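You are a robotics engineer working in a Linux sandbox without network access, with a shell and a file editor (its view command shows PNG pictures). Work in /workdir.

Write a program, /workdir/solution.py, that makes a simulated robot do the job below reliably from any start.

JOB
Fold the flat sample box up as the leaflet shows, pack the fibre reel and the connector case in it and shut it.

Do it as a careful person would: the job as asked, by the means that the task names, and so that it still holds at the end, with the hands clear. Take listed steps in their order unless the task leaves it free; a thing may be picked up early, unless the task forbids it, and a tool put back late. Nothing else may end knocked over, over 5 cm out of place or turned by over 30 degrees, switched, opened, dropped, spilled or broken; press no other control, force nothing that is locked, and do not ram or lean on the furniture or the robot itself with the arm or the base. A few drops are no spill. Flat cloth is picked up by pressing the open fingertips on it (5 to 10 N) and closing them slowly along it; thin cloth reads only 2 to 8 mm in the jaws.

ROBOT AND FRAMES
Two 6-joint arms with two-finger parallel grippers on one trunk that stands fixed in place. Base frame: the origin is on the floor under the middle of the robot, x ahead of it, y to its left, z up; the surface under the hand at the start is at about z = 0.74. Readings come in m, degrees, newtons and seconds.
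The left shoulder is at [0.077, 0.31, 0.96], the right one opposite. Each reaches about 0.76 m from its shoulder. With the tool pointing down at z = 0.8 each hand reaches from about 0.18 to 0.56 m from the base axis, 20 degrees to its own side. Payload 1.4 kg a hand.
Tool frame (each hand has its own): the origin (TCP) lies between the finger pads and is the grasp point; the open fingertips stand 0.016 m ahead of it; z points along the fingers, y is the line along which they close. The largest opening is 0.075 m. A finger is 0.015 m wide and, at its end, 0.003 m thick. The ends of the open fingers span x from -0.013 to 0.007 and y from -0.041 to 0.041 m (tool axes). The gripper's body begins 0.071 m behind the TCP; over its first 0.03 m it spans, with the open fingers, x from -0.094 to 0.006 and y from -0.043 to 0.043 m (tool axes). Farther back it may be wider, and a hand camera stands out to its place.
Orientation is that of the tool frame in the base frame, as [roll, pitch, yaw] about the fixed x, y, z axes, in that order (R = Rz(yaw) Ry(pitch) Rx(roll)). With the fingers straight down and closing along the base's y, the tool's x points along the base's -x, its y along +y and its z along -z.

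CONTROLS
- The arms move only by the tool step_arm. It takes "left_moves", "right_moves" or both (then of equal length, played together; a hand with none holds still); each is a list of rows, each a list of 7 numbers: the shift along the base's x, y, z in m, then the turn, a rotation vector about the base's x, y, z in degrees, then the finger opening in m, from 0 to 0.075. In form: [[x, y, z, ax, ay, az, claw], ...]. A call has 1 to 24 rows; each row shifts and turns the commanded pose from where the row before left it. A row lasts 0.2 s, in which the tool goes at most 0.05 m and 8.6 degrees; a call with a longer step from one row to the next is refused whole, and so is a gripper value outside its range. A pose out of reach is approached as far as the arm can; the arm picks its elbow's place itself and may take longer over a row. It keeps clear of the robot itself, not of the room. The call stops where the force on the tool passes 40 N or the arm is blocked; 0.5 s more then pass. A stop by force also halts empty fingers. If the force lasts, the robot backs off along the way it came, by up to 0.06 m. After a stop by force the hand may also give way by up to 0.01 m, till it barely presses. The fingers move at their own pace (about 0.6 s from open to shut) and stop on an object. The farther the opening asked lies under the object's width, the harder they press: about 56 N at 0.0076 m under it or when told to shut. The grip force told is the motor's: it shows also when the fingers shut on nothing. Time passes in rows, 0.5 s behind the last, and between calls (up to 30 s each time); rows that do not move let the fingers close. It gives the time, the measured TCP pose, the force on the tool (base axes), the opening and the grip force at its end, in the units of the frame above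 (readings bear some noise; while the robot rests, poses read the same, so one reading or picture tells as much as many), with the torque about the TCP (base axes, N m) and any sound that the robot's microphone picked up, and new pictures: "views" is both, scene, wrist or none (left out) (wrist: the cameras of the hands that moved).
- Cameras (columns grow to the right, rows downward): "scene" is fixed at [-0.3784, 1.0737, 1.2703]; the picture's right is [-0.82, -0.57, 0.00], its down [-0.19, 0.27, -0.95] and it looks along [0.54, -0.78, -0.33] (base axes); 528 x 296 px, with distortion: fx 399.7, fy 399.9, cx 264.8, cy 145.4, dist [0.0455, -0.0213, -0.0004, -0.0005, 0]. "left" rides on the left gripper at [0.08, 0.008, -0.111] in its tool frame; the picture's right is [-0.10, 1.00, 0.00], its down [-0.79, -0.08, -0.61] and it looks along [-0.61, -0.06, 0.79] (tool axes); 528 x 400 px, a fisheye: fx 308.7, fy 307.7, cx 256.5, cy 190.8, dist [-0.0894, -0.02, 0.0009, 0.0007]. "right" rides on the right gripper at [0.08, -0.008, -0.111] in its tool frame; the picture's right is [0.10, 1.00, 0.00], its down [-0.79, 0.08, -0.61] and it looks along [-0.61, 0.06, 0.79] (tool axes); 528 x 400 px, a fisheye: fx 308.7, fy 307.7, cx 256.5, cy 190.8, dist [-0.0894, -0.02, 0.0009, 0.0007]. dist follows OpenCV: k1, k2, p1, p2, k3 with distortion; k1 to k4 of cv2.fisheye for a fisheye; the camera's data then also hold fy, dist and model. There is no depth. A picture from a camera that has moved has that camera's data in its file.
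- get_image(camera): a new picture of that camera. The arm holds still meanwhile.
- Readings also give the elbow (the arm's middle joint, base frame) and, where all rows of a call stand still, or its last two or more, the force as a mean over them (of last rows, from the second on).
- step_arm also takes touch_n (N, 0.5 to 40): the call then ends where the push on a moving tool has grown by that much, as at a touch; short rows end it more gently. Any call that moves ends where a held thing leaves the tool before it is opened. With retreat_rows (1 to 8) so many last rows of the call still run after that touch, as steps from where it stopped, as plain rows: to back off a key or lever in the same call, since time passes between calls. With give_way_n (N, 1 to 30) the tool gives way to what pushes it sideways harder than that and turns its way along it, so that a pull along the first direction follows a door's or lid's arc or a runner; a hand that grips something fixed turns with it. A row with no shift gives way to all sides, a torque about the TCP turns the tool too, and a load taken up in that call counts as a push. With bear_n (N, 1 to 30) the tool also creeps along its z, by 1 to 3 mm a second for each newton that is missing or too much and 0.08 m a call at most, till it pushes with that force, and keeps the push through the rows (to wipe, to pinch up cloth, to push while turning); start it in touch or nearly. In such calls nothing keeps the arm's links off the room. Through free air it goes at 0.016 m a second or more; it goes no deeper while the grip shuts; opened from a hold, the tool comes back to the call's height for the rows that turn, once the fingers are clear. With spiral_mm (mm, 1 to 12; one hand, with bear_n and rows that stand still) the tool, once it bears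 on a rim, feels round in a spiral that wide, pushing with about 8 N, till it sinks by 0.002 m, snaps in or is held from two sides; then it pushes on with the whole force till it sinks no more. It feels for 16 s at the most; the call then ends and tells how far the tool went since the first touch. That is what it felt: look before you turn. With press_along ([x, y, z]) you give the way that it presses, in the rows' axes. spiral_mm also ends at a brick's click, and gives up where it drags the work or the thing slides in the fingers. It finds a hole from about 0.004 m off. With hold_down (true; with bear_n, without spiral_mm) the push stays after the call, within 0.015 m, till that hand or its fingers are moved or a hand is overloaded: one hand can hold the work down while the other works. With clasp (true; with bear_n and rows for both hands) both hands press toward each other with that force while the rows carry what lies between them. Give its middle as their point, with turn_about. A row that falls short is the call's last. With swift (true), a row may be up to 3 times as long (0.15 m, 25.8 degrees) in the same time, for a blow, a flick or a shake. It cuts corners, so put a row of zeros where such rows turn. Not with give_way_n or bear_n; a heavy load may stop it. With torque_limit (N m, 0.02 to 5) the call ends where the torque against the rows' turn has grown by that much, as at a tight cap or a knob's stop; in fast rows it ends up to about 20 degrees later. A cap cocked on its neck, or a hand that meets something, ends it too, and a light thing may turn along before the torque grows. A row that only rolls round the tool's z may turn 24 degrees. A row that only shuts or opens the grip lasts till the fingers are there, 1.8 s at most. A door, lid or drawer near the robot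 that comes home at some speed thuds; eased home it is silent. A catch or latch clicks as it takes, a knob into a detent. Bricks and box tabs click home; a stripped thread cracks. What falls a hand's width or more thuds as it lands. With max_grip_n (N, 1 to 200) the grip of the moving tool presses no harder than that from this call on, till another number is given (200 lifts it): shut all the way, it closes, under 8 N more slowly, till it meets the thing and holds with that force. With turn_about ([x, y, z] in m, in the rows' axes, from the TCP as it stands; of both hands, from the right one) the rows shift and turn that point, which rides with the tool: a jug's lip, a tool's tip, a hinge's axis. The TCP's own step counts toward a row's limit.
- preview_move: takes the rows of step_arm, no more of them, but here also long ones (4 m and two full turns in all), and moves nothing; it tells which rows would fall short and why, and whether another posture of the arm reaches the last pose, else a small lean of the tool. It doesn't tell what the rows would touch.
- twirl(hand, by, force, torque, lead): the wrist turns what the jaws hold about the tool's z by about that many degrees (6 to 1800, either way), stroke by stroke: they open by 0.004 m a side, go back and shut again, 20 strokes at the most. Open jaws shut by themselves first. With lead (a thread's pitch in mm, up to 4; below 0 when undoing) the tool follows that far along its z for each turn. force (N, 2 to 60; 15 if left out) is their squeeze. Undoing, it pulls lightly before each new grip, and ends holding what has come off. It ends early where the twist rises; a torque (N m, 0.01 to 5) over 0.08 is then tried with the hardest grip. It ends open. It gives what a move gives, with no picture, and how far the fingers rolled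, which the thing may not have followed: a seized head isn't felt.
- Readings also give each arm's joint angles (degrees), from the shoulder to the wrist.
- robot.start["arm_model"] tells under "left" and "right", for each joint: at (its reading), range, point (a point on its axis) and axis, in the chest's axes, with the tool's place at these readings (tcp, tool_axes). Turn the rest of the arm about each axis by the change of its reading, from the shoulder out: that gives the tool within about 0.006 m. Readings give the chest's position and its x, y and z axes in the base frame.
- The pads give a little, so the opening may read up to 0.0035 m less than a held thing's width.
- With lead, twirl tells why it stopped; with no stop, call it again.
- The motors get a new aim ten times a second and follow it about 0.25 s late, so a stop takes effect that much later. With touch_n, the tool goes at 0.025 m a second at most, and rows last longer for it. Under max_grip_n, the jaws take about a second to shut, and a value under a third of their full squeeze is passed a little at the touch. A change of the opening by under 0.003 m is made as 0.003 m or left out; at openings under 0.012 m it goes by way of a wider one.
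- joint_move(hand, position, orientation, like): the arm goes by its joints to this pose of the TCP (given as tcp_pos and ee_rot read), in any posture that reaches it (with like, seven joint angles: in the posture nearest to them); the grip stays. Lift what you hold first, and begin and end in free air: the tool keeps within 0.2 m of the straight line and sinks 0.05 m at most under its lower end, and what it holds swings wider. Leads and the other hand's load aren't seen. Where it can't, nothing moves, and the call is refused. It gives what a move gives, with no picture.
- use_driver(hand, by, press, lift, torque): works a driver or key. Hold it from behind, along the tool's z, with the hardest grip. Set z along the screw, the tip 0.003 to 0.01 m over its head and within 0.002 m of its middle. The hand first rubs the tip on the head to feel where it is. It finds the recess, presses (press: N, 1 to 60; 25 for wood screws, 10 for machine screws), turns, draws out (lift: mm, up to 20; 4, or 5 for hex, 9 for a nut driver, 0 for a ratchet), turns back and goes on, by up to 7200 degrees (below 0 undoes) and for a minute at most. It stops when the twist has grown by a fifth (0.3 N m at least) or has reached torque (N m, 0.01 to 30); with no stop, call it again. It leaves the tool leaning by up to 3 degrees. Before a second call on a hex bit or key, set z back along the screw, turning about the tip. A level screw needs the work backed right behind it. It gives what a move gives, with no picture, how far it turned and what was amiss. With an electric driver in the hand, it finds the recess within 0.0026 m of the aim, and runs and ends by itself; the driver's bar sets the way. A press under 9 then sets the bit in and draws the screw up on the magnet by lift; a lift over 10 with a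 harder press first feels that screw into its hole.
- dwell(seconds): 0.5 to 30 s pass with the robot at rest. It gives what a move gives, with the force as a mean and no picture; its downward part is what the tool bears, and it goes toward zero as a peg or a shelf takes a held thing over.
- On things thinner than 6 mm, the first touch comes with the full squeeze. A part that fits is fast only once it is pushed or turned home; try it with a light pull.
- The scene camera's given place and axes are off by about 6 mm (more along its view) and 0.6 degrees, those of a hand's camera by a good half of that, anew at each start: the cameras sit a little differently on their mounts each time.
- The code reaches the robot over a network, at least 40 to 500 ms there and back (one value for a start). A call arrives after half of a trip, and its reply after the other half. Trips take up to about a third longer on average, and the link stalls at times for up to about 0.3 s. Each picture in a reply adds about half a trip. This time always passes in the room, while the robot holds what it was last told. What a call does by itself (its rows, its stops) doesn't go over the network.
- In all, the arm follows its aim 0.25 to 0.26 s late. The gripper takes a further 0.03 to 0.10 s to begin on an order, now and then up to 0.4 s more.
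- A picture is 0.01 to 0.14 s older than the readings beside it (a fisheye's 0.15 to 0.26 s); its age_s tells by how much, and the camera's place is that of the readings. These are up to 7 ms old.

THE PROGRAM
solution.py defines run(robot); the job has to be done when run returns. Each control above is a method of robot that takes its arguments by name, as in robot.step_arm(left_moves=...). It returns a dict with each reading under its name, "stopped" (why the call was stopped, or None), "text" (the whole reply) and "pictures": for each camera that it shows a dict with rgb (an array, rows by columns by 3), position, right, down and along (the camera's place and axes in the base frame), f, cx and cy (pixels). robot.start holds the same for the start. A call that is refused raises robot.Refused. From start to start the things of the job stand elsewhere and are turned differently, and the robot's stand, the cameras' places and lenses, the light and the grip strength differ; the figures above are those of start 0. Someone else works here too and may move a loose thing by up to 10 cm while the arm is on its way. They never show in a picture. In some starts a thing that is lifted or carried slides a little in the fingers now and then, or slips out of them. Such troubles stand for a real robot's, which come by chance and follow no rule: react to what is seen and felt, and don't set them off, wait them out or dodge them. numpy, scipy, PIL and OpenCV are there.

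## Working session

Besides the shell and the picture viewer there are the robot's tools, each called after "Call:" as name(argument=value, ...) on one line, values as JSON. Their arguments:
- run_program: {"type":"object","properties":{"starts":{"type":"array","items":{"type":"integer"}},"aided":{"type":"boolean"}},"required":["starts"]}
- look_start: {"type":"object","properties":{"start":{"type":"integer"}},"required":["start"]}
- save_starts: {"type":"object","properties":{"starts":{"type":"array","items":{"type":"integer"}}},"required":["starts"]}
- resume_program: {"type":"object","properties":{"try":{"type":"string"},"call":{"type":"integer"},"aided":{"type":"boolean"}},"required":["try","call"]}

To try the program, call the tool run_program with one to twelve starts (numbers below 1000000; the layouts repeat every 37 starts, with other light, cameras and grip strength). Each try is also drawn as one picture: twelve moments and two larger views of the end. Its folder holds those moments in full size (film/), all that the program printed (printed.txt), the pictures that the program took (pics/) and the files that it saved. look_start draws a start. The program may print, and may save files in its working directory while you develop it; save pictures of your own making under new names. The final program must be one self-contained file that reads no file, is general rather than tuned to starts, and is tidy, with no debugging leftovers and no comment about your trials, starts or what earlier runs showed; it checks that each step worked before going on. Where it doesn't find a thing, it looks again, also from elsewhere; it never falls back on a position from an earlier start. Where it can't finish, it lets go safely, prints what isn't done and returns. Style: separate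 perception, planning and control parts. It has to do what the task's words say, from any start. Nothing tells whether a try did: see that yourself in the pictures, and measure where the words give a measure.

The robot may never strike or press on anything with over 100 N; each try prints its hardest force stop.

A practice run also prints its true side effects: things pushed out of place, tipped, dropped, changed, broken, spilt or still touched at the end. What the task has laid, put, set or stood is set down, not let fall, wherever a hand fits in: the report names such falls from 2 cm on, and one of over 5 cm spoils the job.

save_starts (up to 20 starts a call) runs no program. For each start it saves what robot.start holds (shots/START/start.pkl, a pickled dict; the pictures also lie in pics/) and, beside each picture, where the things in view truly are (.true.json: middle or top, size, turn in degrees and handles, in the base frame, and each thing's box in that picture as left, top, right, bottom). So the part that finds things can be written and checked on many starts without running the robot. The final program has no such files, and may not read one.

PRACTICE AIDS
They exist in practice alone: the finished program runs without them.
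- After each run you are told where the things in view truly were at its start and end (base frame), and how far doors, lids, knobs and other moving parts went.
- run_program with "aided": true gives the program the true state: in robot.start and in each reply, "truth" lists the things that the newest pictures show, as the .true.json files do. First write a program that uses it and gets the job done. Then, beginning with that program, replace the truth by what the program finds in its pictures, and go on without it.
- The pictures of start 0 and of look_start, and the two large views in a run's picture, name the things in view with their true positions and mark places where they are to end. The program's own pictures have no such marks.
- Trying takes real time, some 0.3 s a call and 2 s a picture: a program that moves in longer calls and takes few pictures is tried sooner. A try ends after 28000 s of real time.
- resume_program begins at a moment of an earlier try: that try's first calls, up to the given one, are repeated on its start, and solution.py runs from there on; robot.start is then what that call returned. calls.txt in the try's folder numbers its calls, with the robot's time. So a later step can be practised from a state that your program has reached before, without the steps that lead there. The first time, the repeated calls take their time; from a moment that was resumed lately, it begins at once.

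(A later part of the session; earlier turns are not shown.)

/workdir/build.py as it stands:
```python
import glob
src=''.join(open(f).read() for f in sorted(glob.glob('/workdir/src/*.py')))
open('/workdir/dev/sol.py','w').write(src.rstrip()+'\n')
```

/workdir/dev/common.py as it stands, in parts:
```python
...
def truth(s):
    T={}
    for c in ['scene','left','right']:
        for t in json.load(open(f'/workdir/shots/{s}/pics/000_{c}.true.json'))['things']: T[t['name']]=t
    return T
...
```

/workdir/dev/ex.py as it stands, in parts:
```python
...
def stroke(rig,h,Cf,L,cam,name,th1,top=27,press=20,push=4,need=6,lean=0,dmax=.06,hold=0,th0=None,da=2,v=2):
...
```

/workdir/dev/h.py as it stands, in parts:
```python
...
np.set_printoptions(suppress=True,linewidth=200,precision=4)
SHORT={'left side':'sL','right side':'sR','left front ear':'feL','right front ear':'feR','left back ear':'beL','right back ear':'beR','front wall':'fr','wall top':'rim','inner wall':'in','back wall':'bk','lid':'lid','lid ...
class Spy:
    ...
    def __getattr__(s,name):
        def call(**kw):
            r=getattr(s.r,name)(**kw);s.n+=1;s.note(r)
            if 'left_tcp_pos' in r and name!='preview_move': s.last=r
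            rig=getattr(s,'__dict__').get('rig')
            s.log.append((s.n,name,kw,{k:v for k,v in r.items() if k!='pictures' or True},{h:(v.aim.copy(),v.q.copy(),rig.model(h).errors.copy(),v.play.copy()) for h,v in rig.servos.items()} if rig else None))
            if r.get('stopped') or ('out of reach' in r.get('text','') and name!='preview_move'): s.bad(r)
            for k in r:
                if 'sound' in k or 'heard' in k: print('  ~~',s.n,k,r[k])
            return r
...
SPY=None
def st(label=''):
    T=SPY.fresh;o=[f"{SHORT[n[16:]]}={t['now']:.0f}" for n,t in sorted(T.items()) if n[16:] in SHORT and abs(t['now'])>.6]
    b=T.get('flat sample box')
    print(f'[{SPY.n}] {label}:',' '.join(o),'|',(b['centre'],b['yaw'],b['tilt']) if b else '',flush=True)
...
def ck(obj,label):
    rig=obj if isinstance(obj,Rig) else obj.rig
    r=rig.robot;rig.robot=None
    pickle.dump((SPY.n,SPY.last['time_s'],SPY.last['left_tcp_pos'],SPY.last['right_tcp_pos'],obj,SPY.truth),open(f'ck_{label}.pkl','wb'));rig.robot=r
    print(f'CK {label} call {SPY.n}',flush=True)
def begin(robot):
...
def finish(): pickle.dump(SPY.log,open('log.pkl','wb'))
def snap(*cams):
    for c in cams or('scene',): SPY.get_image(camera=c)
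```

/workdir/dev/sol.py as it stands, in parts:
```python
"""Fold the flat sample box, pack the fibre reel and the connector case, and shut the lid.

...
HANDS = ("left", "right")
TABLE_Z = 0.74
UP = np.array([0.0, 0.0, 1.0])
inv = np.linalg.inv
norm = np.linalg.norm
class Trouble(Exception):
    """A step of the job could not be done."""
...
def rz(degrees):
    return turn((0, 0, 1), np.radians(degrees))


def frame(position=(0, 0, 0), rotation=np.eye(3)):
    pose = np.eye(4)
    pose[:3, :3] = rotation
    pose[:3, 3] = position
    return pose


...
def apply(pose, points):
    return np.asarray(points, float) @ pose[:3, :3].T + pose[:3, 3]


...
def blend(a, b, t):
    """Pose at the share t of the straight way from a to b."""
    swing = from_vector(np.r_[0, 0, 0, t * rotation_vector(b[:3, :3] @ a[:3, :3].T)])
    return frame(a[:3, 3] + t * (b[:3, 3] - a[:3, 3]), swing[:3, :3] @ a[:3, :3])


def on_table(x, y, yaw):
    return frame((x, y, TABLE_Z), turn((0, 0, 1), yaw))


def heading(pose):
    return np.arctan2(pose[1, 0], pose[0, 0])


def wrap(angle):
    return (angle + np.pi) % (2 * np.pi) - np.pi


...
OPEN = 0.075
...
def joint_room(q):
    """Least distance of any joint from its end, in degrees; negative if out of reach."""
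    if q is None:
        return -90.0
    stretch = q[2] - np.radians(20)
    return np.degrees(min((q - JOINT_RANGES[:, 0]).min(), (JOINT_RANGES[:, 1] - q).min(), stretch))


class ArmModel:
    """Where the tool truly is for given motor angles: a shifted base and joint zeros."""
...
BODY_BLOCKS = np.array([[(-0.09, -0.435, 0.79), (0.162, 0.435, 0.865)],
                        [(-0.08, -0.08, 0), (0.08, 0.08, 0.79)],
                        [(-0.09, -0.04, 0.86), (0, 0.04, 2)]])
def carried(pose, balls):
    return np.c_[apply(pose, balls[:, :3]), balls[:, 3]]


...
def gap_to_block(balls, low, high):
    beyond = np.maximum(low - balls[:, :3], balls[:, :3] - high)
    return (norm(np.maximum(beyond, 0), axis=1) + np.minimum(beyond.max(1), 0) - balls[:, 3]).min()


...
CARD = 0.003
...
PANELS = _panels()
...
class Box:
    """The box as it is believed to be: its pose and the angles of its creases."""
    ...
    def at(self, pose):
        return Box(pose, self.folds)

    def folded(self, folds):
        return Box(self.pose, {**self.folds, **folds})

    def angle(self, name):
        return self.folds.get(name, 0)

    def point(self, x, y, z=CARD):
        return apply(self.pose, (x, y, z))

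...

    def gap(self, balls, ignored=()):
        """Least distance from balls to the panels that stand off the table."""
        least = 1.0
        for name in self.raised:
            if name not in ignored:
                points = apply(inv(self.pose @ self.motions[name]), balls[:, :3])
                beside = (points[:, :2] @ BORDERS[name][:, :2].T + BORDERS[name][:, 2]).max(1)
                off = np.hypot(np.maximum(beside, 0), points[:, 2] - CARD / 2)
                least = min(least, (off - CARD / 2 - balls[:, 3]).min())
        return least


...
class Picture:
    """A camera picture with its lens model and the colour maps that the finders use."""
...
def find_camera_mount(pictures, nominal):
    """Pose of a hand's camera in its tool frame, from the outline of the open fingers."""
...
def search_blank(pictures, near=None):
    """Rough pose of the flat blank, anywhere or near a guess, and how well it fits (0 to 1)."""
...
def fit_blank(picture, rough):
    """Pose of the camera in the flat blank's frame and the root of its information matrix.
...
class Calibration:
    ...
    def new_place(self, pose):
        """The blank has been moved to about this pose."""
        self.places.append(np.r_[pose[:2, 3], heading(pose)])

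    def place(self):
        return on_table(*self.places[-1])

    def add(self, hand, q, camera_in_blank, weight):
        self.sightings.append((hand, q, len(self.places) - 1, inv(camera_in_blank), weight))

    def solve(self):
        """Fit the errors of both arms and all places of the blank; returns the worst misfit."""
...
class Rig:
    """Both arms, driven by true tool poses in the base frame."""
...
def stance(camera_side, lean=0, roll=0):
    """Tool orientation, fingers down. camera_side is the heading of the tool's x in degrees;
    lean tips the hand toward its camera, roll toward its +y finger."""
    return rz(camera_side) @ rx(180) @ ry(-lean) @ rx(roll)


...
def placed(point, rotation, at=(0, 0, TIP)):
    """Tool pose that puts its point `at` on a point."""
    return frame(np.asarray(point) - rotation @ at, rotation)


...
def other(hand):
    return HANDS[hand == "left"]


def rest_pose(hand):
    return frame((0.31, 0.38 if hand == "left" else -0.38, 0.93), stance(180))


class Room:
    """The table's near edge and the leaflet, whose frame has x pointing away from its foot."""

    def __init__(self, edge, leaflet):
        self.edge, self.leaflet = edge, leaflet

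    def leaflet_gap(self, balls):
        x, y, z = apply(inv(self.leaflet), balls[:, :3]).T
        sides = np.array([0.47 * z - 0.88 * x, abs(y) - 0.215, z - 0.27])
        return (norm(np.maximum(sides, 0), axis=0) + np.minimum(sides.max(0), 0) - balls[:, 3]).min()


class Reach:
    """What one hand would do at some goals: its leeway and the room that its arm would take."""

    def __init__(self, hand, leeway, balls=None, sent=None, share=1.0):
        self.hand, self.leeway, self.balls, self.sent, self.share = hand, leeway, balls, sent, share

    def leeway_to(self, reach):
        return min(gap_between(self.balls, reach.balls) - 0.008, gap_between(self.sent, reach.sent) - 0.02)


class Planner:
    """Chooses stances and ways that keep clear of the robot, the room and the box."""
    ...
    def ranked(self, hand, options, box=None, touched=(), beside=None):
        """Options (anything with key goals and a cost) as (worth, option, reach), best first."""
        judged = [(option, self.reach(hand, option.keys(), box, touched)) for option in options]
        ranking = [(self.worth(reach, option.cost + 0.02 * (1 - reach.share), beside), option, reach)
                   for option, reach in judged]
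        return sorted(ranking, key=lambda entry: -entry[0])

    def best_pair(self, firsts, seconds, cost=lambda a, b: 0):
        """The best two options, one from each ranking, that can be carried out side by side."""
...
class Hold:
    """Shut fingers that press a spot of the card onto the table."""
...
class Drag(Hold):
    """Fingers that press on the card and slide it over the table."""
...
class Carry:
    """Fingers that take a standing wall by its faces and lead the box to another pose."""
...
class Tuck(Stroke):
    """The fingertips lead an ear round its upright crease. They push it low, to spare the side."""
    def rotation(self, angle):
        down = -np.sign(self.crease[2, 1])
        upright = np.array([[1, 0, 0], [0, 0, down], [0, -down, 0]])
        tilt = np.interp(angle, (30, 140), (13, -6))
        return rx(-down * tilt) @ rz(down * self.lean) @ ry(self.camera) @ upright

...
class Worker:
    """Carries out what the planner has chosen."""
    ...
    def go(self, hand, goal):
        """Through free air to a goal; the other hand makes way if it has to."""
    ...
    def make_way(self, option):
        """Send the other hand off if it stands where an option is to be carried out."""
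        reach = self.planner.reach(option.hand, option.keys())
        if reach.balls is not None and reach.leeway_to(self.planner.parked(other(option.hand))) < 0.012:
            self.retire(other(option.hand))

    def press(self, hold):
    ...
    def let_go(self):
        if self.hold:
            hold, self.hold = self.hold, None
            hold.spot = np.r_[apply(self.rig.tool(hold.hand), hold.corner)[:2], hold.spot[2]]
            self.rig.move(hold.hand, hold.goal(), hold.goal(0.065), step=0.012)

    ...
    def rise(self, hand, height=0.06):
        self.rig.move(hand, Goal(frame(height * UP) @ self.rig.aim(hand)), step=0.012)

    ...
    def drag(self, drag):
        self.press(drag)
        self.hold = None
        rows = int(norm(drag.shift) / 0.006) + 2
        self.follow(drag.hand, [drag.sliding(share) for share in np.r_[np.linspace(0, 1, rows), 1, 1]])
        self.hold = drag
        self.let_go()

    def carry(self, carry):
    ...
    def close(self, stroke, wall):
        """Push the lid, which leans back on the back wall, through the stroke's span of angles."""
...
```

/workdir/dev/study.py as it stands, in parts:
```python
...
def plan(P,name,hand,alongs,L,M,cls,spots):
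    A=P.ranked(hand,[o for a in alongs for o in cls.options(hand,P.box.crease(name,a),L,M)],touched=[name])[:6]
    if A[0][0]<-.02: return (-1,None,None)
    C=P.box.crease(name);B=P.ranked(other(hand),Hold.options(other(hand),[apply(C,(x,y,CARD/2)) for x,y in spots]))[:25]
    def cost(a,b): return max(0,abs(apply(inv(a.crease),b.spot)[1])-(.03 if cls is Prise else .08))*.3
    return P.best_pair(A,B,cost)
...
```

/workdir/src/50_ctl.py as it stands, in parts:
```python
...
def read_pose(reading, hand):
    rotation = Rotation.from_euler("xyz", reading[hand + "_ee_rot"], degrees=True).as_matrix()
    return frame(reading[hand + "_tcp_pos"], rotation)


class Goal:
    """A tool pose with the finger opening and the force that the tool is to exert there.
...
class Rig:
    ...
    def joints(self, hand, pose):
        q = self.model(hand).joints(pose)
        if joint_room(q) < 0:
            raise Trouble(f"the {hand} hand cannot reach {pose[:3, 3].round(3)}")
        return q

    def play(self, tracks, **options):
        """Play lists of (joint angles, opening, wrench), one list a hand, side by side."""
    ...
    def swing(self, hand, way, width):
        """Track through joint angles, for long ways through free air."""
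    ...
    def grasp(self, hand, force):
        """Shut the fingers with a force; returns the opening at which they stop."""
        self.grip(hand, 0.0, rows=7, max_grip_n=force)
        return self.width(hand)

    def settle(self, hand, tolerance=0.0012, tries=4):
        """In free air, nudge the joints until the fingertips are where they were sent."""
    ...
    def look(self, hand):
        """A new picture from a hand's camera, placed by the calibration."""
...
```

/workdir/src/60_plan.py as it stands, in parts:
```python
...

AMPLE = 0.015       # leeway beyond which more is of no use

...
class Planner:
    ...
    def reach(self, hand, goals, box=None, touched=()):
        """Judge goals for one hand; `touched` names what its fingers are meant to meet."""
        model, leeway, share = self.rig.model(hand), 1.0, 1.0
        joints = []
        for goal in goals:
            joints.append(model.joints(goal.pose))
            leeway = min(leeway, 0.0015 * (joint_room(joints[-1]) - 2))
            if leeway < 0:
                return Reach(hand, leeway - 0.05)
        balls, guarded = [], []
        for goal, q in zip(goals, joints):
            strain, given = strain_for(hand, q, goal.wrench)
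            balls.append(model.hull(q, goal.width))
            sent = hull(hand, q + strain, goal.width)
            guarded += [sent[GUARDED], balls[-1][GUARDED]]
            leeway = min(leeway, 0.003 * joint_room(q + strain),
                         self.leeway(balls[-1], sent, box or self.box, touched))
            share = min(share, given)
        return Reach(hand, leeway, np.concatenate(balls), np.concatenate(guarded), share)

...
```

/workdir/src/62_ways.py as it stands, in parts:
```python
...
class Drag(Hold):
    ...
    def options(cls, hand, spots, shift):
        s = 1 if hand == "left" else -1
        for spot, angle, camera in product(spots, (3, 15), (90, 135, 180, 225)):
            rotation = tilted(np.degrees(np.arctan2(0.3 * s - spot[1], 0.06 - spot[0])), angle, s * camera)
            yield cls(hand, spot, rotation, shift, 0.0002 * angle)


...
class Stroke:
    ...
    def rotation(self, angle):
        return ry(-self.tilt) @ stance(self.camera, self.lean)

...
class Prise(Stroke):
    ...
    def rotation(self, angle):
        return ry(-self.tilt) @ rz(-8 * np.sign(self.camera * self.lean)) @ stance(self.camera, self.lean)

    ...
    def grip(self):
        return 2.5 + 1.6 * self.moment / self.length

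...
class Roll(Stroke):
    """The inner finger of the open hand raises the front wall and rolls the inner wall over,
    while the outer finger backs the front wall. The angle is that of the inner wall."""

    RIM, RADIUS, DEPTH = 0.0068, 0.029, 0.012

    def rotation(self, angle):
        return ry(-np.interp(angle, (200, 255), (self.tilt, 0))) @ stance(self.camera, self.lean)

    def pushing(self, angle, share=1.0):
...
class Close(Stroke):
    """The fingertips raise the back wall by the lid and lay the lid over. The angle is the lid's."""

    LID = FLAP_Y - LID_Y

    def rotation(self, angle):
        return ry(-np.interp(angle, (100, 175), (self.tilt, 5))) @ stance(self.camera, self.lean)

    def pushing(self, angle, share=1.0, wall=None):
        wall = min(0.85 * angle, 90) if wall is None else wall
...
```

```bash
cd /workdir && sed -i 's/return rx(-down \* tilt) @ rz(down \* self.lean)/return rx(down * tilt) @ rz(down * self.lean)/' src/62_ways.py && cat > src/64_steps.py <<'E'
CREASE_MOMENT = 0.73    # N m for each metre of crease
GOOD = 0.012            # worth of a plan that needs no bettering

# kind of panel: reach from crease to edge, length of crease, places along it, places of the holding hand
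FOLDS = {
    "side": (0.043, 0.146, (-0.045, 0, 0.045), (0.06, 0.085), (-0.045, 0, 0.045)),
    "wing": (0.035, 0.132, (-0.012, 0.015, 0.04), (0.055, 0.08), (-0.04, 0, 0.04)),
    "flap": (0.035, 0.157, (-0.045, 0, 0.045), (0.055, 0.07), (-0.045, 0, 0.045)),
    "front": (0.0915, 0.174, (-0.015, 0.015), (0.06, 0.085), (-0.03, 0, 0.03)),
    "back": (0.1876, 0.173, (-0.04, 0, 0.04), (0.03, 0.06), (-0.03, 0, 0.03)),
}


def kind(name):
    return name[0] if isinstance(name, tuple) else name


class Plan:
    """A stroke of one hand, with the hold that the other hand keeps meanwhile."""

    def __init__(self, worth=-1.0, stroke=None, hold=None):
        self.worth, self.stroke, self.hold = worth, stroke, hold


class Tactics:
    """Plans the steps of the folding: which hand does what, and where the box has to lie for it."""

    def __init__(self, planner):
        self.planner = planner

    def together(self, box, strokes, touched, spots, press, slack, present=None):
        """The best stroke and hold, by either hand; `slack` is how far aside the hold may be."""
        planner, best = self.planner, Plan()
        spots = [spot for spot in spots if spot[0] > planner.room.edge + 0.02]

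        def cost(stroke, hold):
            return 0.3 * max(0, abs(apply(inv(stroke.crease), hold.spot)[1]) - slack)

        for hand in HANDS:
            firsts = planner.ranked(hand, strokes(hand), box, touched)[:8]
            if firsts and 1.3 * firsts[0][0] > best.worth and firsts[0][0] > -0.02 and spots:
                seconds = planner.ranked(other(hand), Hold.options(other(hand), spots, press), box)[:30]
                if present and present.hand != hand:
                    seconds += [(worth + 0.004, *rest) for worth, *rest in planner.ranked(other(hand), [present], box)]
                best = max(best, Plan(*planner.best_pair(firsts, seconds, cost)), key=lambda plan: plan.worth)
        return best

    def level_stroke(self, way, box, name, touched, slack, present, spots=None, press=15.0, **details):
        length, width, alongs, levers, asides = FOLDS[kind(name)]
        creases = [box.crease(name, along) for along in alongs]
        creases = [c for c in creases if way is not Prise or apply(c, (-length, 0, 0))[0] > self.planner.room.edge + 0.02]
        spots = spots or [apply(box.crease(name, aside), (lever, 0, CARD / 2)) for lever in levers for aside in asides]

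        def strokes(hand):
            return [option for crease in creases
                    for option in way.options(hand, crease, length, CREASE_MOMENT * width, **details)]

        return self.together(box, strokes, touched, spots, press, slack, present)

    def prise(self, box, name, present=None):
        touched = {"front": ["front", "rim", "inner"], "back": ["back", "lid", "flap"]}.get(name, [name])
        return self.level_stroke(Prise, box, name, touched, 0.03, present, press=12 if len(touched) > 1 else 15)

    def sweep(self, box, name, present=None):
        touched = [name] + [child for child, panel in PANELS.items() if panel[0] == name]
        return self.level_stroke(Sweep, box, name, touched, 0.09, present)

    def roll(self, box, name, present=None):
        spots = [box.point(x, y) for x in (-0.035, 0, 0.035) for y in (0.03, 0.05)]
        touched = ["front", "rim", "inner", ("front ear", 1), ("front ear", -1)]
        return self.level_stroke(Roll, box, name, touched, 0.06, present, spots, 12)

    def raise_lid(self, box, name, present=None):
        spots = [box.point(x, y) for x in (-0.035, 0, 0.035) for y in (-0.03, 0)]
        return self.level_stroke(Close, box, name, ["back", "lid", "flap"], 0.09, present, spots, 10,
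                                 span=(box.angle("back") + box.angle("lid") + 8, 120))

    def tuck(self, box, name, present=None):
        crease = box.folded({("side", name[1]): 90}).crease(name, -0.012 * name[1])
        spots = [box.point(x, y) for x in (-0.04, 0.04) for y in (-0.145, -0.04, 0.04, 0.16, 0.23)]
        return self.together(box, lambda hand: Tuck.options(hand, crease, 0.04, CREASE_MOMENT * 0.038),
                             [name, ("side", name[1])], spots, 9, 1.0, present)

    def worth(self, box, steps, enough):
        """The worth of the poorest of some steps (planning method, panel), if it is above `enough`."""
        least = 1.0
        for method, name in steps:
            least = min(least, method(box, name).worth)
            if least <= enough:
                break
        return least

    def room_for(self, box):
        """How far the box keeps from the leaflet, the robot, the items and from falling off the table."""
        planner = self.planner
        corners = box.corners()
        points = np.c_[corners, np.zeros(len(corners))]
        gaps = [planner.room.leaflet_gap(points), gap_to_block(points, *BODY_BLOCKS[1]),
                box.middle()[0] - planner.room.edge - 0.03, planner.room.end - corners[:, 1].max() + 0.1]
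        high = points[points[:, 2] > TABLE_Z + 0.03]
        gaps += [gap_to_block(high, BODY_BLOCKS[0][0] - 0.03 * UP, BODY_BLOCKS[0][1])] if len(high) else []
        return min(gaps + [item.gap_to_outline(corners) for item in planner.items.values()])

    def way_to(self, box, pose):
        """Poses of the box on its way to another pose."""
        middle = frame(apply(inv(box.pose), box.middle()) * (1, 1, 0))
        count = int(max(norm(pose[:3, 3] - box.pose[:3, 3]) / 0.02,
                        np.degrees(abs(wrap(heading(pose) - heading(box.pose)))) / 5)) + 2
        return [blend(box.pose @ middle, pose @ middle, t) @ inv(middle) for t in np.linspace(0, 1, count)]

    def mover(self, box, pose):
        """The best way to bring the box to a pose: by a standing wall if there is one, else by dragging."""
        planner, poses = self.planner, self.way_to(box, pose)
        walls = [name for name in (("side", 1), ("side", -1), "front") if 65 < box.angle(name) < 110]
        if "front" in walls and box.angle("rim") + box.angle("inner") < 160:
            walls.remove("front")
        clear = min(self.room_for(box.at(on_way)) for on_way in poses)
        if clear < min(0.012, self.room_for(box) - 0.003):
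            return -1.0, None
        ranking = []
        for hand in HANDS:
            if walls:
                options = [option for wall in walls for option in Carry.options(hand, box, wall, poses)]
            else:
                spots = [box.point(0, y) for y in (-0.02, 0.04, 0.1)]
                spots = [spot for spot in spots if min(spot[0], spot[0] + pose[0, 3] - box.pose[0, 3]) > planner.room.edge + 0.02]
                options = Drag.options(hand, spots, pose[:3, 3] - box.pose[:3, 3])
            ranking += planner.ranked(hand, options, Box(box.pose))[:1]
        return max(ranking, key=lambda entry: entry[0], default=(-1.0, None))[:2]

    def place_for(self, box, steps, focus):
        """Where the box should lie for some steps, as the move that brings it there (None to stay)."""
        best = (self.worth(box, steps, -1) + 0.002 + min(0, self.room_for(box) - 0.01), None)
        yaw = heading(box.pose)
        yaws = [np.pi * round(yaw / np.pi) + np.radians(off) for off in (0, 25, -25)] if box.raised else [yaw]
        poses = [on_table(x, y, yaw) @ frame((-focus[0], -focus[1], 0))
                 for yaw in yaws for x in np.arange(0.29, 0.5, 0.03) for y in (-0.12, -0.05, 0.02, 0.09, 0.16, 0.23)]

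        def effort(pose):
            x, y, _ = apply(pose, (*focus, 0))
            return (0.01 * norm(pose[:3, 3] - box.pose[:3, 3]) + 0.02 * np.hypot(x - 0.38, 0.5 * (y - 0.02))
                    + 0.005 * abs(np.sin(heading(pose))))

        for pose in sorted(poses, key=effort):
            if best[0] > GOOD - effort(pose):
                break
            room = self.room_for(box.at(pose))
            if room > 0.012:
                loss = effort(pose) + 0.3 * max(0, 0.03 - room)
                worth = self.worth(box.at(pose), steps, best[0] + loss) - loss
                if worth > best[0]:
                    ease, move = self.mover(box, pose)
                    if min(worth, ease + 0.004) > best[0]:
                        best = (min(worth, ease + 0.004), move)
        return best


E
python3 - <<'E'
s=open('/workdir/src/20_box.py').read()
s=s.replace('''    def gap(self, balls''','''    def middle(self):
        """About the centre of mass."""
        return self.point(0, 0.055, 0)

    def gap(self, balls''')
open('/workdir/src/20_box.py','w').write(s)
s=open('/workdir/src/60_plan.py').read()
s=s.replace('''    """The table's near edge and the leaflet, whose frame has x pointing away from its foot."""

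    def __init__(self, edge, leaflet):
        self.edge, self.leaflet = edge, leaflet
''','''    """The table's near edge and left end, and the leaflet, whose frame has x pointing away from its foot."""

    def __init__(self, edge, end, leaflet):
        self.edge, self.end, self.leaflet = edge, end, leaflet
''')
s=s.replace('''class Reach:''','''class Item:
    """A thing to be packed: a block or a disc at a pose on the table."""

    SIZES = {"reel": np.array([0.054, 0.054, 0.026]), "case": np.array([0.081, 0.047, 0.024])}

    def __init__(self, name, pose):
        self.name, self.pose, self.size = name, pose, self.SIZES[name]

    def gap(self, balls):
        local = carried(inv(self.pose), balls)
        return gap_to_block(local, self.size * (-0.5, -0.5, 0), self.size * (0.5, 0.5, 1))

    def gap_to_outline(self, points):
        """Distance in plan to the convex outline of some points."""
        borders = ConvexHull(points[:, :2]).equations
        reach = 0.027 if self.name == "reel" else abs(borders[:, :2] @ self.pose[:2, :2]) @ self.size[:2] / 2
        return (borders[:, :2] @ self.pose[:2, 3] + borders[:, 2] - reach).max()


class Reach:''')
open('/workdir/src/60_plan.py','w').write(s)
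E
python3 build.py; cat > dev/study2.py <<'E'
from sol import *
import time,sys
np.set_printoptions(suppress=True,linewidth=200,precision=3)
class FakeRig:
    m={h:ArmModel(h) for h in HANDS}
    def model(s,h): return s.m[h]
def desc(p): return '-' if p.stroke is None else f"{p.worth*1000:.0f}:{p.stroke.hand[0]}({p.stroke.camera},{p.stroke.tilt},{p.stroke.lean})"
def dry(box,room):
    P=Planner(FakeRig(),room,box);T=Tactics(P)
    seq=[([(T.prise,('side',s)),(T.sweep,('side',s))],(s*.06,0),{('side',s):88}) for s in((1,-1) if box.pose[0,0]>0 else (-1,1))]
    for e,y in(('front ear',-.07),('back ear',.07)): seq+=[([(T.tuck,(e,s))],(s*.06,y),{(e,s):88}) for s in(1,-1)]
    seq+=[([(T.prise,'front'),(T.roll,'front')],(0,-.06),{'front':90,'rim':90,'inner':90})]
    seq+=[([(T.prise,('wing',s)),(T.sweep,('wing',s))],(s*.06,.2),{('wing',s):100}) for s in(1,-1)]
    seq+=[([(T.prise,'flap'),(T.sweep,'flap')],(0,.24),{'flap':100}),([(T.prise,'back'),(T.raise_lid,'back')],(0,.12),{'back':45,'lid':8})]
    for steps,focus,f in seq:
        t=time.time();w,m=T.place_for(P.box,steps,focus)
        if m is not None: P.box=P.box.at(m.poses[-1] if isinstance(m,Carry) else frame(m.shift)@P.box.pose)
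        print(steps[0][1],f'{w*1000:.0f}',(type(m).__name__,m.hand[0]) if m else 'stay',P.box.pose[:2,3],round(np.degrees(heading(P.box.pose))),*[desc(a(P.box,n)) for a,n in steps],f'{time.time()-t:.1f}s',flush=True)
        P.box=P.box.folded(f)
if __name__=='__main__':
    dry(Box(on_table(.43,.07,-.05)),Room(.19,.5,on_table(.619,.13,np.radians(-8))))
E
cd dev && python3 study2.py
```

```text
('side', 1) 11 ('Drag', 'l') [0.35  0.093] -3 13:l(-90,-1,5) 17:l(90,12,0) 2.5s
('side', -1) 11 ('Carry', 'l') [0.44 0.02] 0 12:l(90,-1,18) 16:r(-90,22,20) 2.3s
('front ear', 1) 14 ('Carry', 'l') [0.32 0.09] 0 15:r(-25,0,-12) 1.2s
('front ear', -1) 15 ('Carry', 'l') [0.44 0.09] 0 16:l(0,0,12) 0.6s
('back ear', 1) 15 ('Carry', 'l') [ 0.32 -0.05] 0 17:l(-25,0,0) 0.8s
('back ear', -1) 15 ('Carry', 'r') [ 0.44 -0.05] 0 18:r(0,0,0) 1.1s
front 20 stay [ 0.44 -0.05] 0 18:r(90,-1,5) 18:r(90,14,0) 0.7s
('wing', 1) 11 ('Carry', 'l') [ 0.35 -0.11] 0 13:l(90,-1,5) 16:l(90,22,-20) 2.7s
('wing', -1) 11 ('Carry', 'r') [ 0.35  -0.187] -25 14:l(-90,-1,-5) 18:l(-90,35,0) 15.4s
flap 13 stay [ 0.35  -0.187] -25 11:l(-90,-1,18) 18:l(-90,35,0) 1.2s
back 12 stay [ 0.35  -0.187] -25 18:l(-90,-1,5) 10:l(-90,25,18) 1.3s
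```

```bash
cd /workdir && cat >> src/62_ways.py <<'E'
class Transfer:
    """Fingers that take an item by its sides and set it down elsewhere."""

    def __init__(self, hand, item, grasp, target, cost=0.0):
        self.hand, self.item, self.grasp, self.target, self.cost = hand, item, grasp, target, cost
        self.loose = item.size[1] + 0.012

    def goal(self, pose, width, height=0.0):
        return Goal(frame(height * UP) @ pose @ self.grasp, width)

    def keys(self):
        return [self.goal(self.item.pose, OPEN), self.goal(self.target, self.loose),
                self.goal(self.target, self.loose, 0.04)]

    @staticmethod
    def grasps(item):
        for camera, lean in product(range(0, 360, 30 if item.name == "reel" else 180), (0, 15, -15, 30, -28, 45)):
            yield placed((0, 0, 0.012), stance(camera, lean), (0, 0, 0.008)), 0.0001 * abs(lean)


E
cat > src/80_job.py <<'E'
# ---------------------------------------------------------------------------
# The job
# ---------------------------------------------------------------------------

class Job:
    def __init__(self, rig, room, box):
        self.rig = rig
        self.planner = Planner(rig, room, box)
        self.tactics = Tactics(self.planner)
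        self.worker = Worker(rig, self.planner)

    @property
    def box(self):
        return self.planner.box

    def expect(self, folds):
        self.planner.box = self.box.folded(folds)

    def position(self, steps, focus):
        """Move the box until it lies well for some steps."""
        for _ in range(3):
            worth, move = self.tactics.place_for(self.box, steps, focus)
            self.worker.note("position", 1000 * worth, move)
            if move is None:
                return
            if isinstance(move, Carry):
                self.worker.carry(move)
                self.planner.box = self.box.at(move.poses[-1])
            else:
                self.worker.drag(move)
                self.planner.box = self.box.at(frame(move.shift) @ self.box.pose)
            self.observe()
            if self.tactics.worth(self.box, steps, worth - 0.004) > worth - 0.004:
                return

    def ready(self, method, name):
        """Plan a stroke and put the holding hand in place."""
        plan = method(self.box, name, self.worker.hold)
        self.worker.note("plan", name, 1000 * plan.worth, plan.stroke, plan.hold)
        if plan.worth < -0.03:
            raise Trouble(f"the hands cannot get at the {kind(name)}")
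        self.worker.press(plan.hold)
        return plan.stroke

    def ajar(self, name, least):
        for _ in range(4):
            if self.box.angle(name) >= least:
                return
            reached = self.worker.prise(self.ready(self.tactics.prise, name))
            self.expect({name: max(0, 0.55 * reached - 4)})
            self.observe(name)
        if self.box.angle(name) < least:
            raise Trouble(f"the {kind(name)} cannot be lifted")

    def fold_over(self, name, focus, low, high, end):
        """Crease a panel until it comes to rest between two angles."""
        self.position([(self.tactics.prise, name), (self.tactics.sweep, name)], focus)
        self.ajar(name, 12)
        for _ in range(3):
            self.worker.sweep(self.ready(self.tactics.sweep, name), self.box.angle(name), end)
            self.expect({name: (low + high) / 2})
            self.observe(name)
            if self.box.angle(name) >= low:
                break
            end = min(174, end + ((low + high) / 2 - self.box.angle(name)) / 0.85)

    def tuck_ear(self, name, low, high, end):
        self.position([(self.tactics.tuck, name)], (name[1] * 0.06, -0.07 if name[0] == "front ear" else 0.07))
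        for _ in range(3):
            self.worker.tuck(self.ready(self.tactics.tuck, name), self.box.angle(name), end)
            self.expect({name: (low + high) / 2})
            self.observe(name)
            if self.box.angle(name) >= low:
                break
            end = min(174, end + ((low + high) / 2 - self.box.angle(name)) / 0.85)

    def roll_front(self):
        self.position([(self.tactics.prise, "front"), (self.tactics.roll, "front")], (0, -0.06))
        self.ajar("front", 9)
        self.worker.roll(self.ready(self.tactics.roll, "front"), self.box.angle("front") + 0.5 * self.box.angle("rim"))
        self.expect({"front": 90, "rim": 90, "inner": 90})
        self.observe("front")

    def raise_back(self):
        self.position([(self.tactics.prise, "back"), (self.tactics.raise_lid, "back")], (0, 0.12))
        self.ajar("back", 5)
        stroke = self.ready(self.tactics.raise_lid, "back")
        stroke.span = (self.box.angle("back") + self.box.angle("lid"), stroke.span[1])
        self.worker.close(stroke, self.box.angle("back"))

    def transfer(self, name, targets):
        item = self.planner.items[name]
        ranking = []
        for hand in HANDS:
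            grasps = [Transfer(hand, item, grasp, item.pose, cost) for grasp, cost in Transfer.grasps(item)]
            grasps = [entry[1] for entry in self.planner.ranked(hand, grasps, None, [name])[:8] if entry[0] > -0.02]
            options = [Transfer(hand, item, each.grasp, target, each.cost + cost)
                       for each in grasps for target, cost in targets]
            ranking += self.planner.ranked(hand, options, None, [name])[:1]
        worth, move, _ = max(ranking, key=lambda entry: entry[0])
        self.worker.note("transfer", name, 1000 * worth, move.hand, move.target[:3, 3])
        rig, hand = self.rig, move.hand
        self.worker.let_go()
        self.worker.make_way(move)
        self.worker.go(hand, move.goal(item.pose, OPEN, 0.05))
        rig.move(hand, move.goal(item.pose, OPEN))
        rig.settle(hand, 0.002, 2)
        rig.grasp(hand, 15)
        height = 0.012 if move.target[2, 3] < TABLE_Z + 0.001 else 0.062
        rig.move(hand, move.goal(item.pose, 0, height), move.goal(move.target, 0, height),
                 move.goal(move.target, 0, 0.006), step=0.012, degrees=4)
        rig.settle(hand, 0.002, 2)
        rig.move(hand, move.goal(move.target, 0, -0.001), step=0.003)
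        rig.grip(hand, move.loose)
        self.worker.rise(hand, 0.06)
        item.pose = move.target
E
cat > dev/dj.py <<'E'
"""dev job: truth-based observation, logging, checkpoints"""
from h import *
import h as H, sol
TN={'front':'front wall','rim':'wall top','inner':'inner wall','back':'back wall','lid':'lid','flap':'lid flap'}
for s,w in((-1,'left'),(1,'right')):
    TN['side',s]=w+' side';TN['front ear',s]=w+' front ear';TN['back ear',s]=w+' back ear';TN['wing',s]=w+' lid wing'
def tfolds(): return {k:H.SPY.truth['flat sample box '+v]['now'] for k,v in TN.items() if 'flat sample box '+v in H.SPY.truth}
def tpose():
    T=H.SPY.truth;b=T['flat sample box'];F=H.SPY.fresh;num=0j
    for n,ax in(('front wall',-1),('back wall',1),('left side',1j),('right side',-1j)):
        t=F.get('flat sample box '+n)
        if t:
            d=np.array(t['pivot'])-b['centre'];num+=complex(d[0],d[1])/(ax*1j)+.12*complex(*t['axis'][:2])/ax
    return on_table(*b['centre'][:2],np.angle(num))
def titem(n):
    t=H.SPY.truth[{'reel':'fibre reel','case':'connector case'}[n]];return frame((*t['centre'][:2],t['foot_top_z'][0]),rz(t['yaw']))
def fmt(x):
    if isinstance(x,(float,np.floating)): return f'{x:.0f}'
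    if isinstance(x,Stroke): return f'{type(x).__name__}:{x.hand[0]}({x.camera},{x.tilt},{x.lean})@{x.crease[:2,3].round(2)}'
    if isinstance(x,Hold): return f'{type(x).__name__}:{x.hand[0]}@{x.spot[:2].round(2)}z{x.rotation[:2,2].round(1)}'
    if isinstance(x,Carry): return f'Carry:{x.hand[0]}->{x.poses[-1][:2,3].round(2)},{np.degrees(heading(x.poses[-1])):.0f}'
    return str(x)
WATCH=[]
def note(self,*w):
    f=tfolds();e='='+'+'.join(f'{f[n]:.0f}' for n in WATCH) if w[0] in('prise','sweep','tuck','roll','close') else ''
    print(*(map(fmt,w[1:]) if e else ['\n'+w[0],*map(fmt,w[1:])]),end=e+' | ',sep=',' if e else ' ',flush=True)
Worker.note=note
def watch(*n): WATCH[:]=n
def state(l=''):
    f=tfolds();B=tpose();print(f'\n[{H.SPY.n}] {l}',*[f"{SHORT[TN[k]]}={v:.0f}" for k,v in f.items() if abs(v)>.6],B[:2,3].round(3),f'{np.degrees(heading(B)):.1f}','tilt',H.SPY.truth['flat sample box']['tilt'],end=' ',flush=True)
class TrueJob(Job):
    pics=True
    def observe(s,name=None):
        if s.pics: snap()
        s.planner.box=Box(s.off@tpose(),tfolds());state('obs')
        for n,i in s.planner.items.items(): i.pose=s.off@titem(n)
def calib(rig):
    P={k:Picture(v) for k,v in rig.robot.start['pictures'].items()};cal=rig.calibration
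    tr=lambda h,T:rig.play({h:rig.swing(h,[rig.joints(h,T)],OPEN)})
    for h in HANDS: cal.mounts[h]=find_camera_mount([P[h]],inv(read_pose(rig.reading,h))@P[h].told)
    b,sc=search_blank(list(P.values()));cal.new_place(b);tr('right',rest_pose('right'))
    for h,s in(('left',1),('right',-1)):
        for (x,y,z),c,l,r in [((.36,.10,.93),150,-10,0),((.36,.06,.85),110,0,0),((.33,-.04,.83),170,10,20),((.40,.0,.85),80,-10,-15),((.30,.1,.82),120,20,-20)]:
            T=frame((x,y*s+.03,z),stance(c*s,l,r*s))
            if joint_room(rig.model(h).joints(T))<4: continue
            tr(h,T);rig.settle(h);p=rig.look(h);f=fit_blank(p,search_blank([p],cal.place())[0])
            if f is None: print(h,'nofit');continue
            cal.add(h,rig.servos[h].q,*f);w=cal.solve()
        tr(h,rest_pose(h))
def steps(robot,make,todo,upto=None):
    spy,job,label=begin(robot)
    try:
        if job is None: job=make(spy);ck(job,'start');label='start'
        names=['start']+[n for n,_ in todo]
        for n,f in todo[names.index(label):]:
            f(job);print();ck(job,n)
            if n==upto: break
    except BaseException: traceback.print_exc(limit=-3,file=sys.stdout)
    finally: finish()
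E
cat > solution.py <<'E'
import sys; sys.path.insert(0,'/workdir/dev')
from dj import *
def make(spy):
    rig=Rig(spy);spy.rig=rig;calib(rig);snap()
    job=TrueJob(rig,Room(.19,.5,on_table(.619,.13,np.radians(-8))),Box(rig.calibration.place()));job.off=rig.calibration.place()@inv(tpose())
    job.planner.items={n:Item(n,job.off@titem(n)) for n in('reel','case')};return job
def park(j):
    j.transfer('case',[(on_table(.45,-.43,a),0) for a in(0,1.57,3.14,-1.57)]);j.transfer('reel',[(on_table(.33,-.43,a),0) for a in np.arange(0,6,.5)]);j.observe()
def W(n,f): return lambda j:(watch(*n),f(j))
todo=[('park',park)]
for s in(1,-1): todo+=[(f'side{s}',W([('side',s)],lambda j,s=s:j.fold_over(('side',s),(s*.06,0),84,91,158)))]
for e in('front ear','back ear'):
  for s in(1,-1): todo+=[(f'{e[0]}ear{s}',W([(e,s),('side',s)],lambda j,s=s,e=e:j.tuck_ear((e,s),84,92,160)))]
def run(robot): steps(robot,make,todo,'side-1')
E
python3 build.py; python3 -c "import solution"
```

```text
(no output)
```

Call:
run_program(starts=[1], aided=true)

```text
start 1: the program ran to its end; ended at 159 s after 75 calls; force stops 0; side effects: sample box is still touched; picture: runs/037_start1/film.png
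truly, at the start (base frame, m): flat sample box middle [0.434, 0.067, 0.741], turned -3.0 degrees; fibre reel middle [0.481, -0.137, 0.753], turned -35.0 degrees; flat sample box inside top [0.435, 0.068, 0.743], turned -3.0 degrees; connector case middle [0.465, -0.249, 0.752], turned 51.0 degrees; flat sample box left side middle [0.326, 0.072, 0.741], turned to 0.0 degrees (shut 90.0, open 0.0); flat sample box left back ear middle [0.332, 0.17, 0.741], turned to 0.0 degrees (shut 90.0, open 0.0); flat sample box back wall middle [0.44, 0.165, 0.741], turned to -0.0 degrees (shut 90.0, open 0.0); flat sample box left front ear middle [0.321, -0.028, 0.741], turned to -0.0 degrees (shut 90.0, open 0.0); flat sample box left lid wing middle [0.347, 0.266, 0.741], turned to 0.0 degrees (shut 90.0, open 0.0); flat sample box front wall middle [0.429, -0.032, 0.741], turned to -0.0 degrees (shut 90.0, open 0.0); flat sample box lid middle [0.445, 0.258, 0.741], turned to 0.0 degrees (shut 90.0, open 0.0); flat sample box wall top middle [0.428, -0.056, 0.741], turned to -0.0 degrees (shut 90.0, open 0.0); flat sample box inner wall middle [0.427, -0.081, 0.741], turned to 0.0 degrees (shut 90.0, open 0.0); flat sample box right side middle [0.542, 0.061, 0.741], turned to 0.0 degrees (shut 90.0, open 0.0); flat sample box right back ear middle [0.547, 0.158, 0.741], turned to 0.0 degrees (shut 90.0, open 0.0); flat sample box lid flap middle [0.449, 0.346, 0.741], turned to 0.0 degrees (shut 90.0, open 0.0)
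truly, at the end (base frame, m): flat sample box middle [0.344, 0.03, 0.741], turned -11.0 degrees; fibre reel middle [0.342, -0.429, 0.753], turned 2.0 degrees; flat sample box inside top [0.344, 0.031, 0.743], turned -11.0 degrees; connector case middle [0.46, -0.43, 0.752], turned -1.0 degrees; flat sample box front wall middle [0.325, -0.067, 0.742], turned to 0.0 degrees (shut 90.0, open 0.0); flat sample box wall top middle [0.321, -0.091, 0.742], turned to -0.0 degrees (shut 90.0, open 0.0); flat sample box right side middle [0.45, 0.009, 0.742], turned to 0.0 degrees (shut 90.0, open 0.0); flat sample box right front ear middle [0.431, -0.089, 0.742], turned to 0.0 degrees (shut 90.0, open 0.0); flat sample box inner wall middle [0.316, -0.115, 0.742], turned to -0.0 degrees (shut 90.0, open 0.0); flat sample box left side middle [0.238, 0.05, 0.742], turned to 0.0 degrees (shut 90.0, open 0.0); flat sample box back wall middle [0.363, 0.126, 0.742], turned to 0.0 degrees (shut 90.0, open 0.0); flat sample box left front ear middle [0.219, -0.048, 0.742], turned to 0.0 degrees (shut 90.0, open 0.0); flat sample box right back ear middle [0.468, 0.105, 0.742], turned to 0.0 degrees (shut 90.0, open 0.0); flat sample box left back ear middle [0.257, 0.146, 0.742], turned to 0.0 degrees (shut 90.0, open 0.0); flat sample box lid middle [0.38, 0.217, 0.742], turned to -0.0 degrees (shut 90.0, open 0.0); flat sample box right lid wing middle [0.477, 0.202, 0.742], turned to 0.0 degrees (shut 90.0, open 0.0)
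truly, parts that move: flat sample box left side turns from 90 (shut) to 0 (open) degrees: 0 at the start, 0 to 0 on the way, 0 at the end; flat sample box left back ear turns from 90 (shut) to 0 (open) degrees: 0 at the start, 0 to 0 on the way, 0 at the end; flat sample box back wall turns from 90 (shut) to 0 (open) degrees: -0 at the start, -0 to -0 on the way, 0 at the end; flat sample box left front ear turns from 90 (shut) to 0 (open) degrees: -0 at the start, -0 to -0 on the way, 0 at the end; flat sample box left lid wing turns from 90 (shut) to 0 (open) degrees: 0 at the start, 0 to 0 on the way, 0 at the end; flat sample box front wall turns from 90 (shut) to 0 (open) degrees: -0 at the start, -0 to -0 on the way, 0 at the end; flat sample box lid turns from 90 (shut) to 0 (open) degrees: 0 at the start, 0 to 0 on the way, -0 at the end; flat sample box wall top turns from 90 (shut) to 0 (open) degrees: -0 at the start, -0 to -0 on the way, -0 at the end
CK start call 44

transfer case 15 right [ 0.45 -0.43  0.74] | 
transfer reel 15 right [ 0.33 -0.43  0.74] | 
[68] obs [0.434 0.067] -2.9 tilt 0 
CK park call 68

position 11 Drag:l@[0.42 0.05]z[ 0. -0.] | 
[73] obs [0.344 0.03 ] -11.0 tilt 0 
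plan ('side', 1) 12 Prise:r(90,-1,5)@[0.41 0.02] Hold:l@[ 0.35 -0.02]z[ 0.3 -0.3] | Traceback (most recent call last):
  File "/workdir/dev/sol.py", line 1554, in prise
    self.go(hand, stroke.goal(edge + (-0.01, 0.05)))
    ~~~~~~~^^^^^^^^^^^^^^^^^^^^^^^^^^^^^^^^^^^^^^^^^
  File "/workdir/dev/sol.py", line 1472, in go
    end = rig.joints(hand, goal.pose)
  File "/workdir/dev/sol.py", line 733, in joints
    raise Trouble(f"the {hand} hand cannot reach {pose[:3, 3].round(3)}")
sol.Trouble: the right hand cannot reach [0.47  0.005 0.807]
```

```bash
cd /workdir && python3 - <<'E'
s=open('src/60_plan.py').read()
s=s.replace('''        balls, guarded = [], []
        for goal, q in zip(goals, joints):''','''        for goal in goals[:1] + goals[1:][-1:]:
            leeway = min(leeway, 0.003 * (joint_room(model.joints(frame(HOVER * UP) @ goal.pose)) - 1))
        balls, guarded = [], []
        for goal, q in zip(goals, joints):''')
s=s.replace('''AMPLE = 0.015 ''','''HOVER = 0.06        # height from which the hands come down on their work
AMPLE = 0.015 ''')
open('src/60_plan.py','w').write(s)
s=open('src/64_steps.py').read()
s=s.replace("for y in (-0.02, 0.04, 0.1)]","for y in (0.05, 0, 0.14)]")
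open('src/64_steps.py','w').write(s)
s=open('src/62_ways.py').read()
s=s.replace('''        for spot, angle, camera in product(spots, (3, 15), (90, 135, 180, 225)):''','''        for (rank, spot), angle, camera in product(enumerate(spots), (3, 15), (90, 135, 180, 225)):''').replace("shift, 0.0002 * angle)","shift, 0.0002 * angle + 0.003 * rank)")
open('src/62_ways.py','w').write(s)
E
python3 build.py
```

```text
(no output)
```

Call:
resume_program(try="037_start1", call=68, aided=true)

```text
start 1: the program ran to its end; ended at 253 s after 58 calls; force stops 0; side effects: sample box is still touched; picture: runs/038_start1/film.png
truly, at the start (base frame, m): flat sample box middle [0.434, 0.067, 0.741], turned -3.0 degrees; fibre reel middle [0.481, -0.137, 0.753], turned -35.0 degrees; flat sample box inside top [0.435, 0.068, 0.743], turned -3.0 degrees; connector case middle [0.465, -0.249, 0.752], turned 51.0 degrees; flat sample box left side middle [0.326, 0.072, 0.741], turned to 0.0 degrees (shut 90.0, open 0.0); flat sample box left back ear middle [0.332, 0.17, 0.741], turned to 0.0 degrees (shut 90.0, open 0.0); flat sample box back wall middle [0.44, 0.165, 0.741], turned to -0.0 degrees (shut 90.0, open 0.0); flat sample box left front ear middle [0.321, -0.028, 0.741], turned to -0.0 degrees (shut 90.0, open 0.0); flat sample box left lid wing middle [0.347, 0.266, 0.741], turned to 0.0 degrees (shut 90.0, open 0.0); flat sample box front wall middle [0.429, -0.032, 0.741], turned to -0.0 degrees (shut 90.0, open 0.0); flat sample box lid middle [0.445, 0.258, 0.741], turned to 0.0 degrees (shut 90.0, open 0.0); flat sample box wall top middle [0.428, -0.056, 0.741], turned to -0.0 degrees (shut 90.0, open 0.0); flat sample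 box inner wall middle [0.427, -0.081, 0.741], turned to 0.0 degrees (shut 90.0, open 0.0); flat sample box right side middle [0.542, 0.061, 0.741], turned to 0.0 degrees (shut 90.0, open 0.0); flat sample box right back ear middle [0.547, 0.158, 0.741], turned to 0.0 degrees (shut 90.0, open 0.0); flat sample box lid flap middle [0.449, 0.346, 0.741], turned to 0.0 degrees (shut 90.0, open 0.0)
truly, at the end (base frame, m): flat sample box middle [0.367, 0.02, 0.741], turned -6.0 degrees; fibre reel middle [0.342, -0.429, 0.753], turned 2.0 degrees; flat sample box inside top [0.368, 0.021, 0.743], turned -6.0 degrees; connector case middle [0.46, -0.43, 0.752], turned -1.0 degrees; flat sample box right side middle [0.475, 0.008, 0.741], turned to -0.0 degrees (shut 90.0, open 0.0); flat sample box front wall middle [0.357, -0.078, 0.742], turned to 0.0 degrees (shut 90.0, open 0.0); flat sample box back wall middle [0.378, 0.117, 0.741], turned to -0.0 degrees (shut 90.0, open 0.0); flat sample box left side middle [0.26, 0.031, 0.742], turned to 0.0 degrees (shut 90.0, open 0.0); flat sample box wall top middle [0.354, -0.103, 0.742], turned to -0.0 degrees (shut 90.0, open 0.0); flat sample box right back ear middle [0.485, 0.105, 0.742], turned to 0.4 degrees (shut 90.0, open 0.0); flat sample box right front ear middle [0.464, -0.091, 0.742], turned to 0.1 degrees (shut 90.0, open 0.0); flat sample box left front ear middle [0.249, -0.069, 0.742], turned to 0.0 degrees (shut 90.0, open 0.0); flat sample box inner wall middle [0.352, -0.127, 0.742], turned to -0.0 degrees (shut 90.0, open 0.0); flat sample box left back ear middle [0.27, 0.128, 0.742], turned to 0.0 degrees (shut 90.0, open 0.0); flat sample box lid middle [0.387, 0.21, 0.742], turned to 0.0 degrees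 (shut 90.0, open 0.0); flat sample box right lid wing middle [0.486, 0.202, 0.742], turned to 0.0 degrees (shut 90.0, open 0.0)
truly, parts that move: flat sample box left side turns from 90 (shut) to 0 (open) degrees: 0 at the start, 0 to 0 on the way, 0 at the end; flat sample box left back ear turns from 90 (shut) to 0 (open) degrees: 0 at the start, 0 to 0 on the way, 0 at the end; flat sample box back wall turns from 90 (shut) to 0 (open) degrees: -0 at the start, -0 to -0 on the way, -0 at the end; flat sample box left front ear turns from 90 (shut) to 0 (open) degrees: -0 at the start, -0 to -0 on the way, 0 at the end; flat sample box left lid wing turns from 90 (shut) to 0 (open) degrees: 0 at the start, 0 to 0 on the way, 0 at the end; flat sample box front wall turns from 90 (shut) to 0 (open) degrees: -0 at the start, -0 to -0 on the way, 0 at the end; flat sample box lid turns from 90 (shut) to 0 (open) degrees: 0 at the start, 0 to 0 on the way, 0 at the end; flat sample box wall top turns from 90 (shut) to 0 (open) degrees: -0 at the start, -0 to -0 on the way, -0 at the end
resumed 037_start1/ck_park.pkl

position 11 Drag:l@[0.42 0.12]z[ 0. -0.] | 
[73] obs [0.334 0.029] -6.8 tilt 0 
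position 13 Drag:l@[0.33 0.08]z[ 0. -0.] | 
[78] obs [0.37  0.021] -5.9 tilt 0 
plan ('side', 1) 16 Prise:l(90,-1,5)@[0.44 0.01] Hold:r@[0.36 0.02]z[0.3 0.3] | 
[93] obs [0.37  0.021] -5.9 tilt 0 
plan ('side', 1) 19 Prise:l(90,-1,5)@[0.44 0.01] Hold:r@[0.35 0.02]z[0.3 0.3] | 7,9,-0=6 | 13,161,-29=0 | 
[105] obs [0.369 0.02 ] -5.9 tilt 0 
plan ('side', 1) 19 Prise:l(90,-1,5)@[0.44 0.01] Hold:r@[0.35 0.02]z[0.3 0.3] | 
[115] obs [0.368 0.02 ] -6.2 tilt 0 
plan ('side', 1) 19 Prise:l(90,-1,5)@[0.44 0.01] Hold:r@[0.35 0.02]z[0.3 0.3] | 7,48,-31=1 | 
[126] obs [0.367 0.02 ] -6.2 tilt 0 Traceback (most recent call last):
  File "solution.py", line 11, in <lambda>
    for s in(1,-1): todo+=[(f'side{s}',W([('side',s)],lambda j,s=s:j.fold_over(('side',s),(s*.06,0),84,91,158)))]
                                                                   ~~~~~~~~~~~^^^^^^^^^^^^^^^^^^^^^^^^^^^^^^^^
  File "/workdir/dev/sol.py", line 1731, in fold_over
    self.ajar(name, 12)
    ~~~~~~~~~^^^^^^^^^^
  File "/workdir/dev/sol.py", line 1726, in ajar
    raise Trouble(f"the {kind(name)} cannot be lifted")
sol.Trouble: the side cannot be lifted
```

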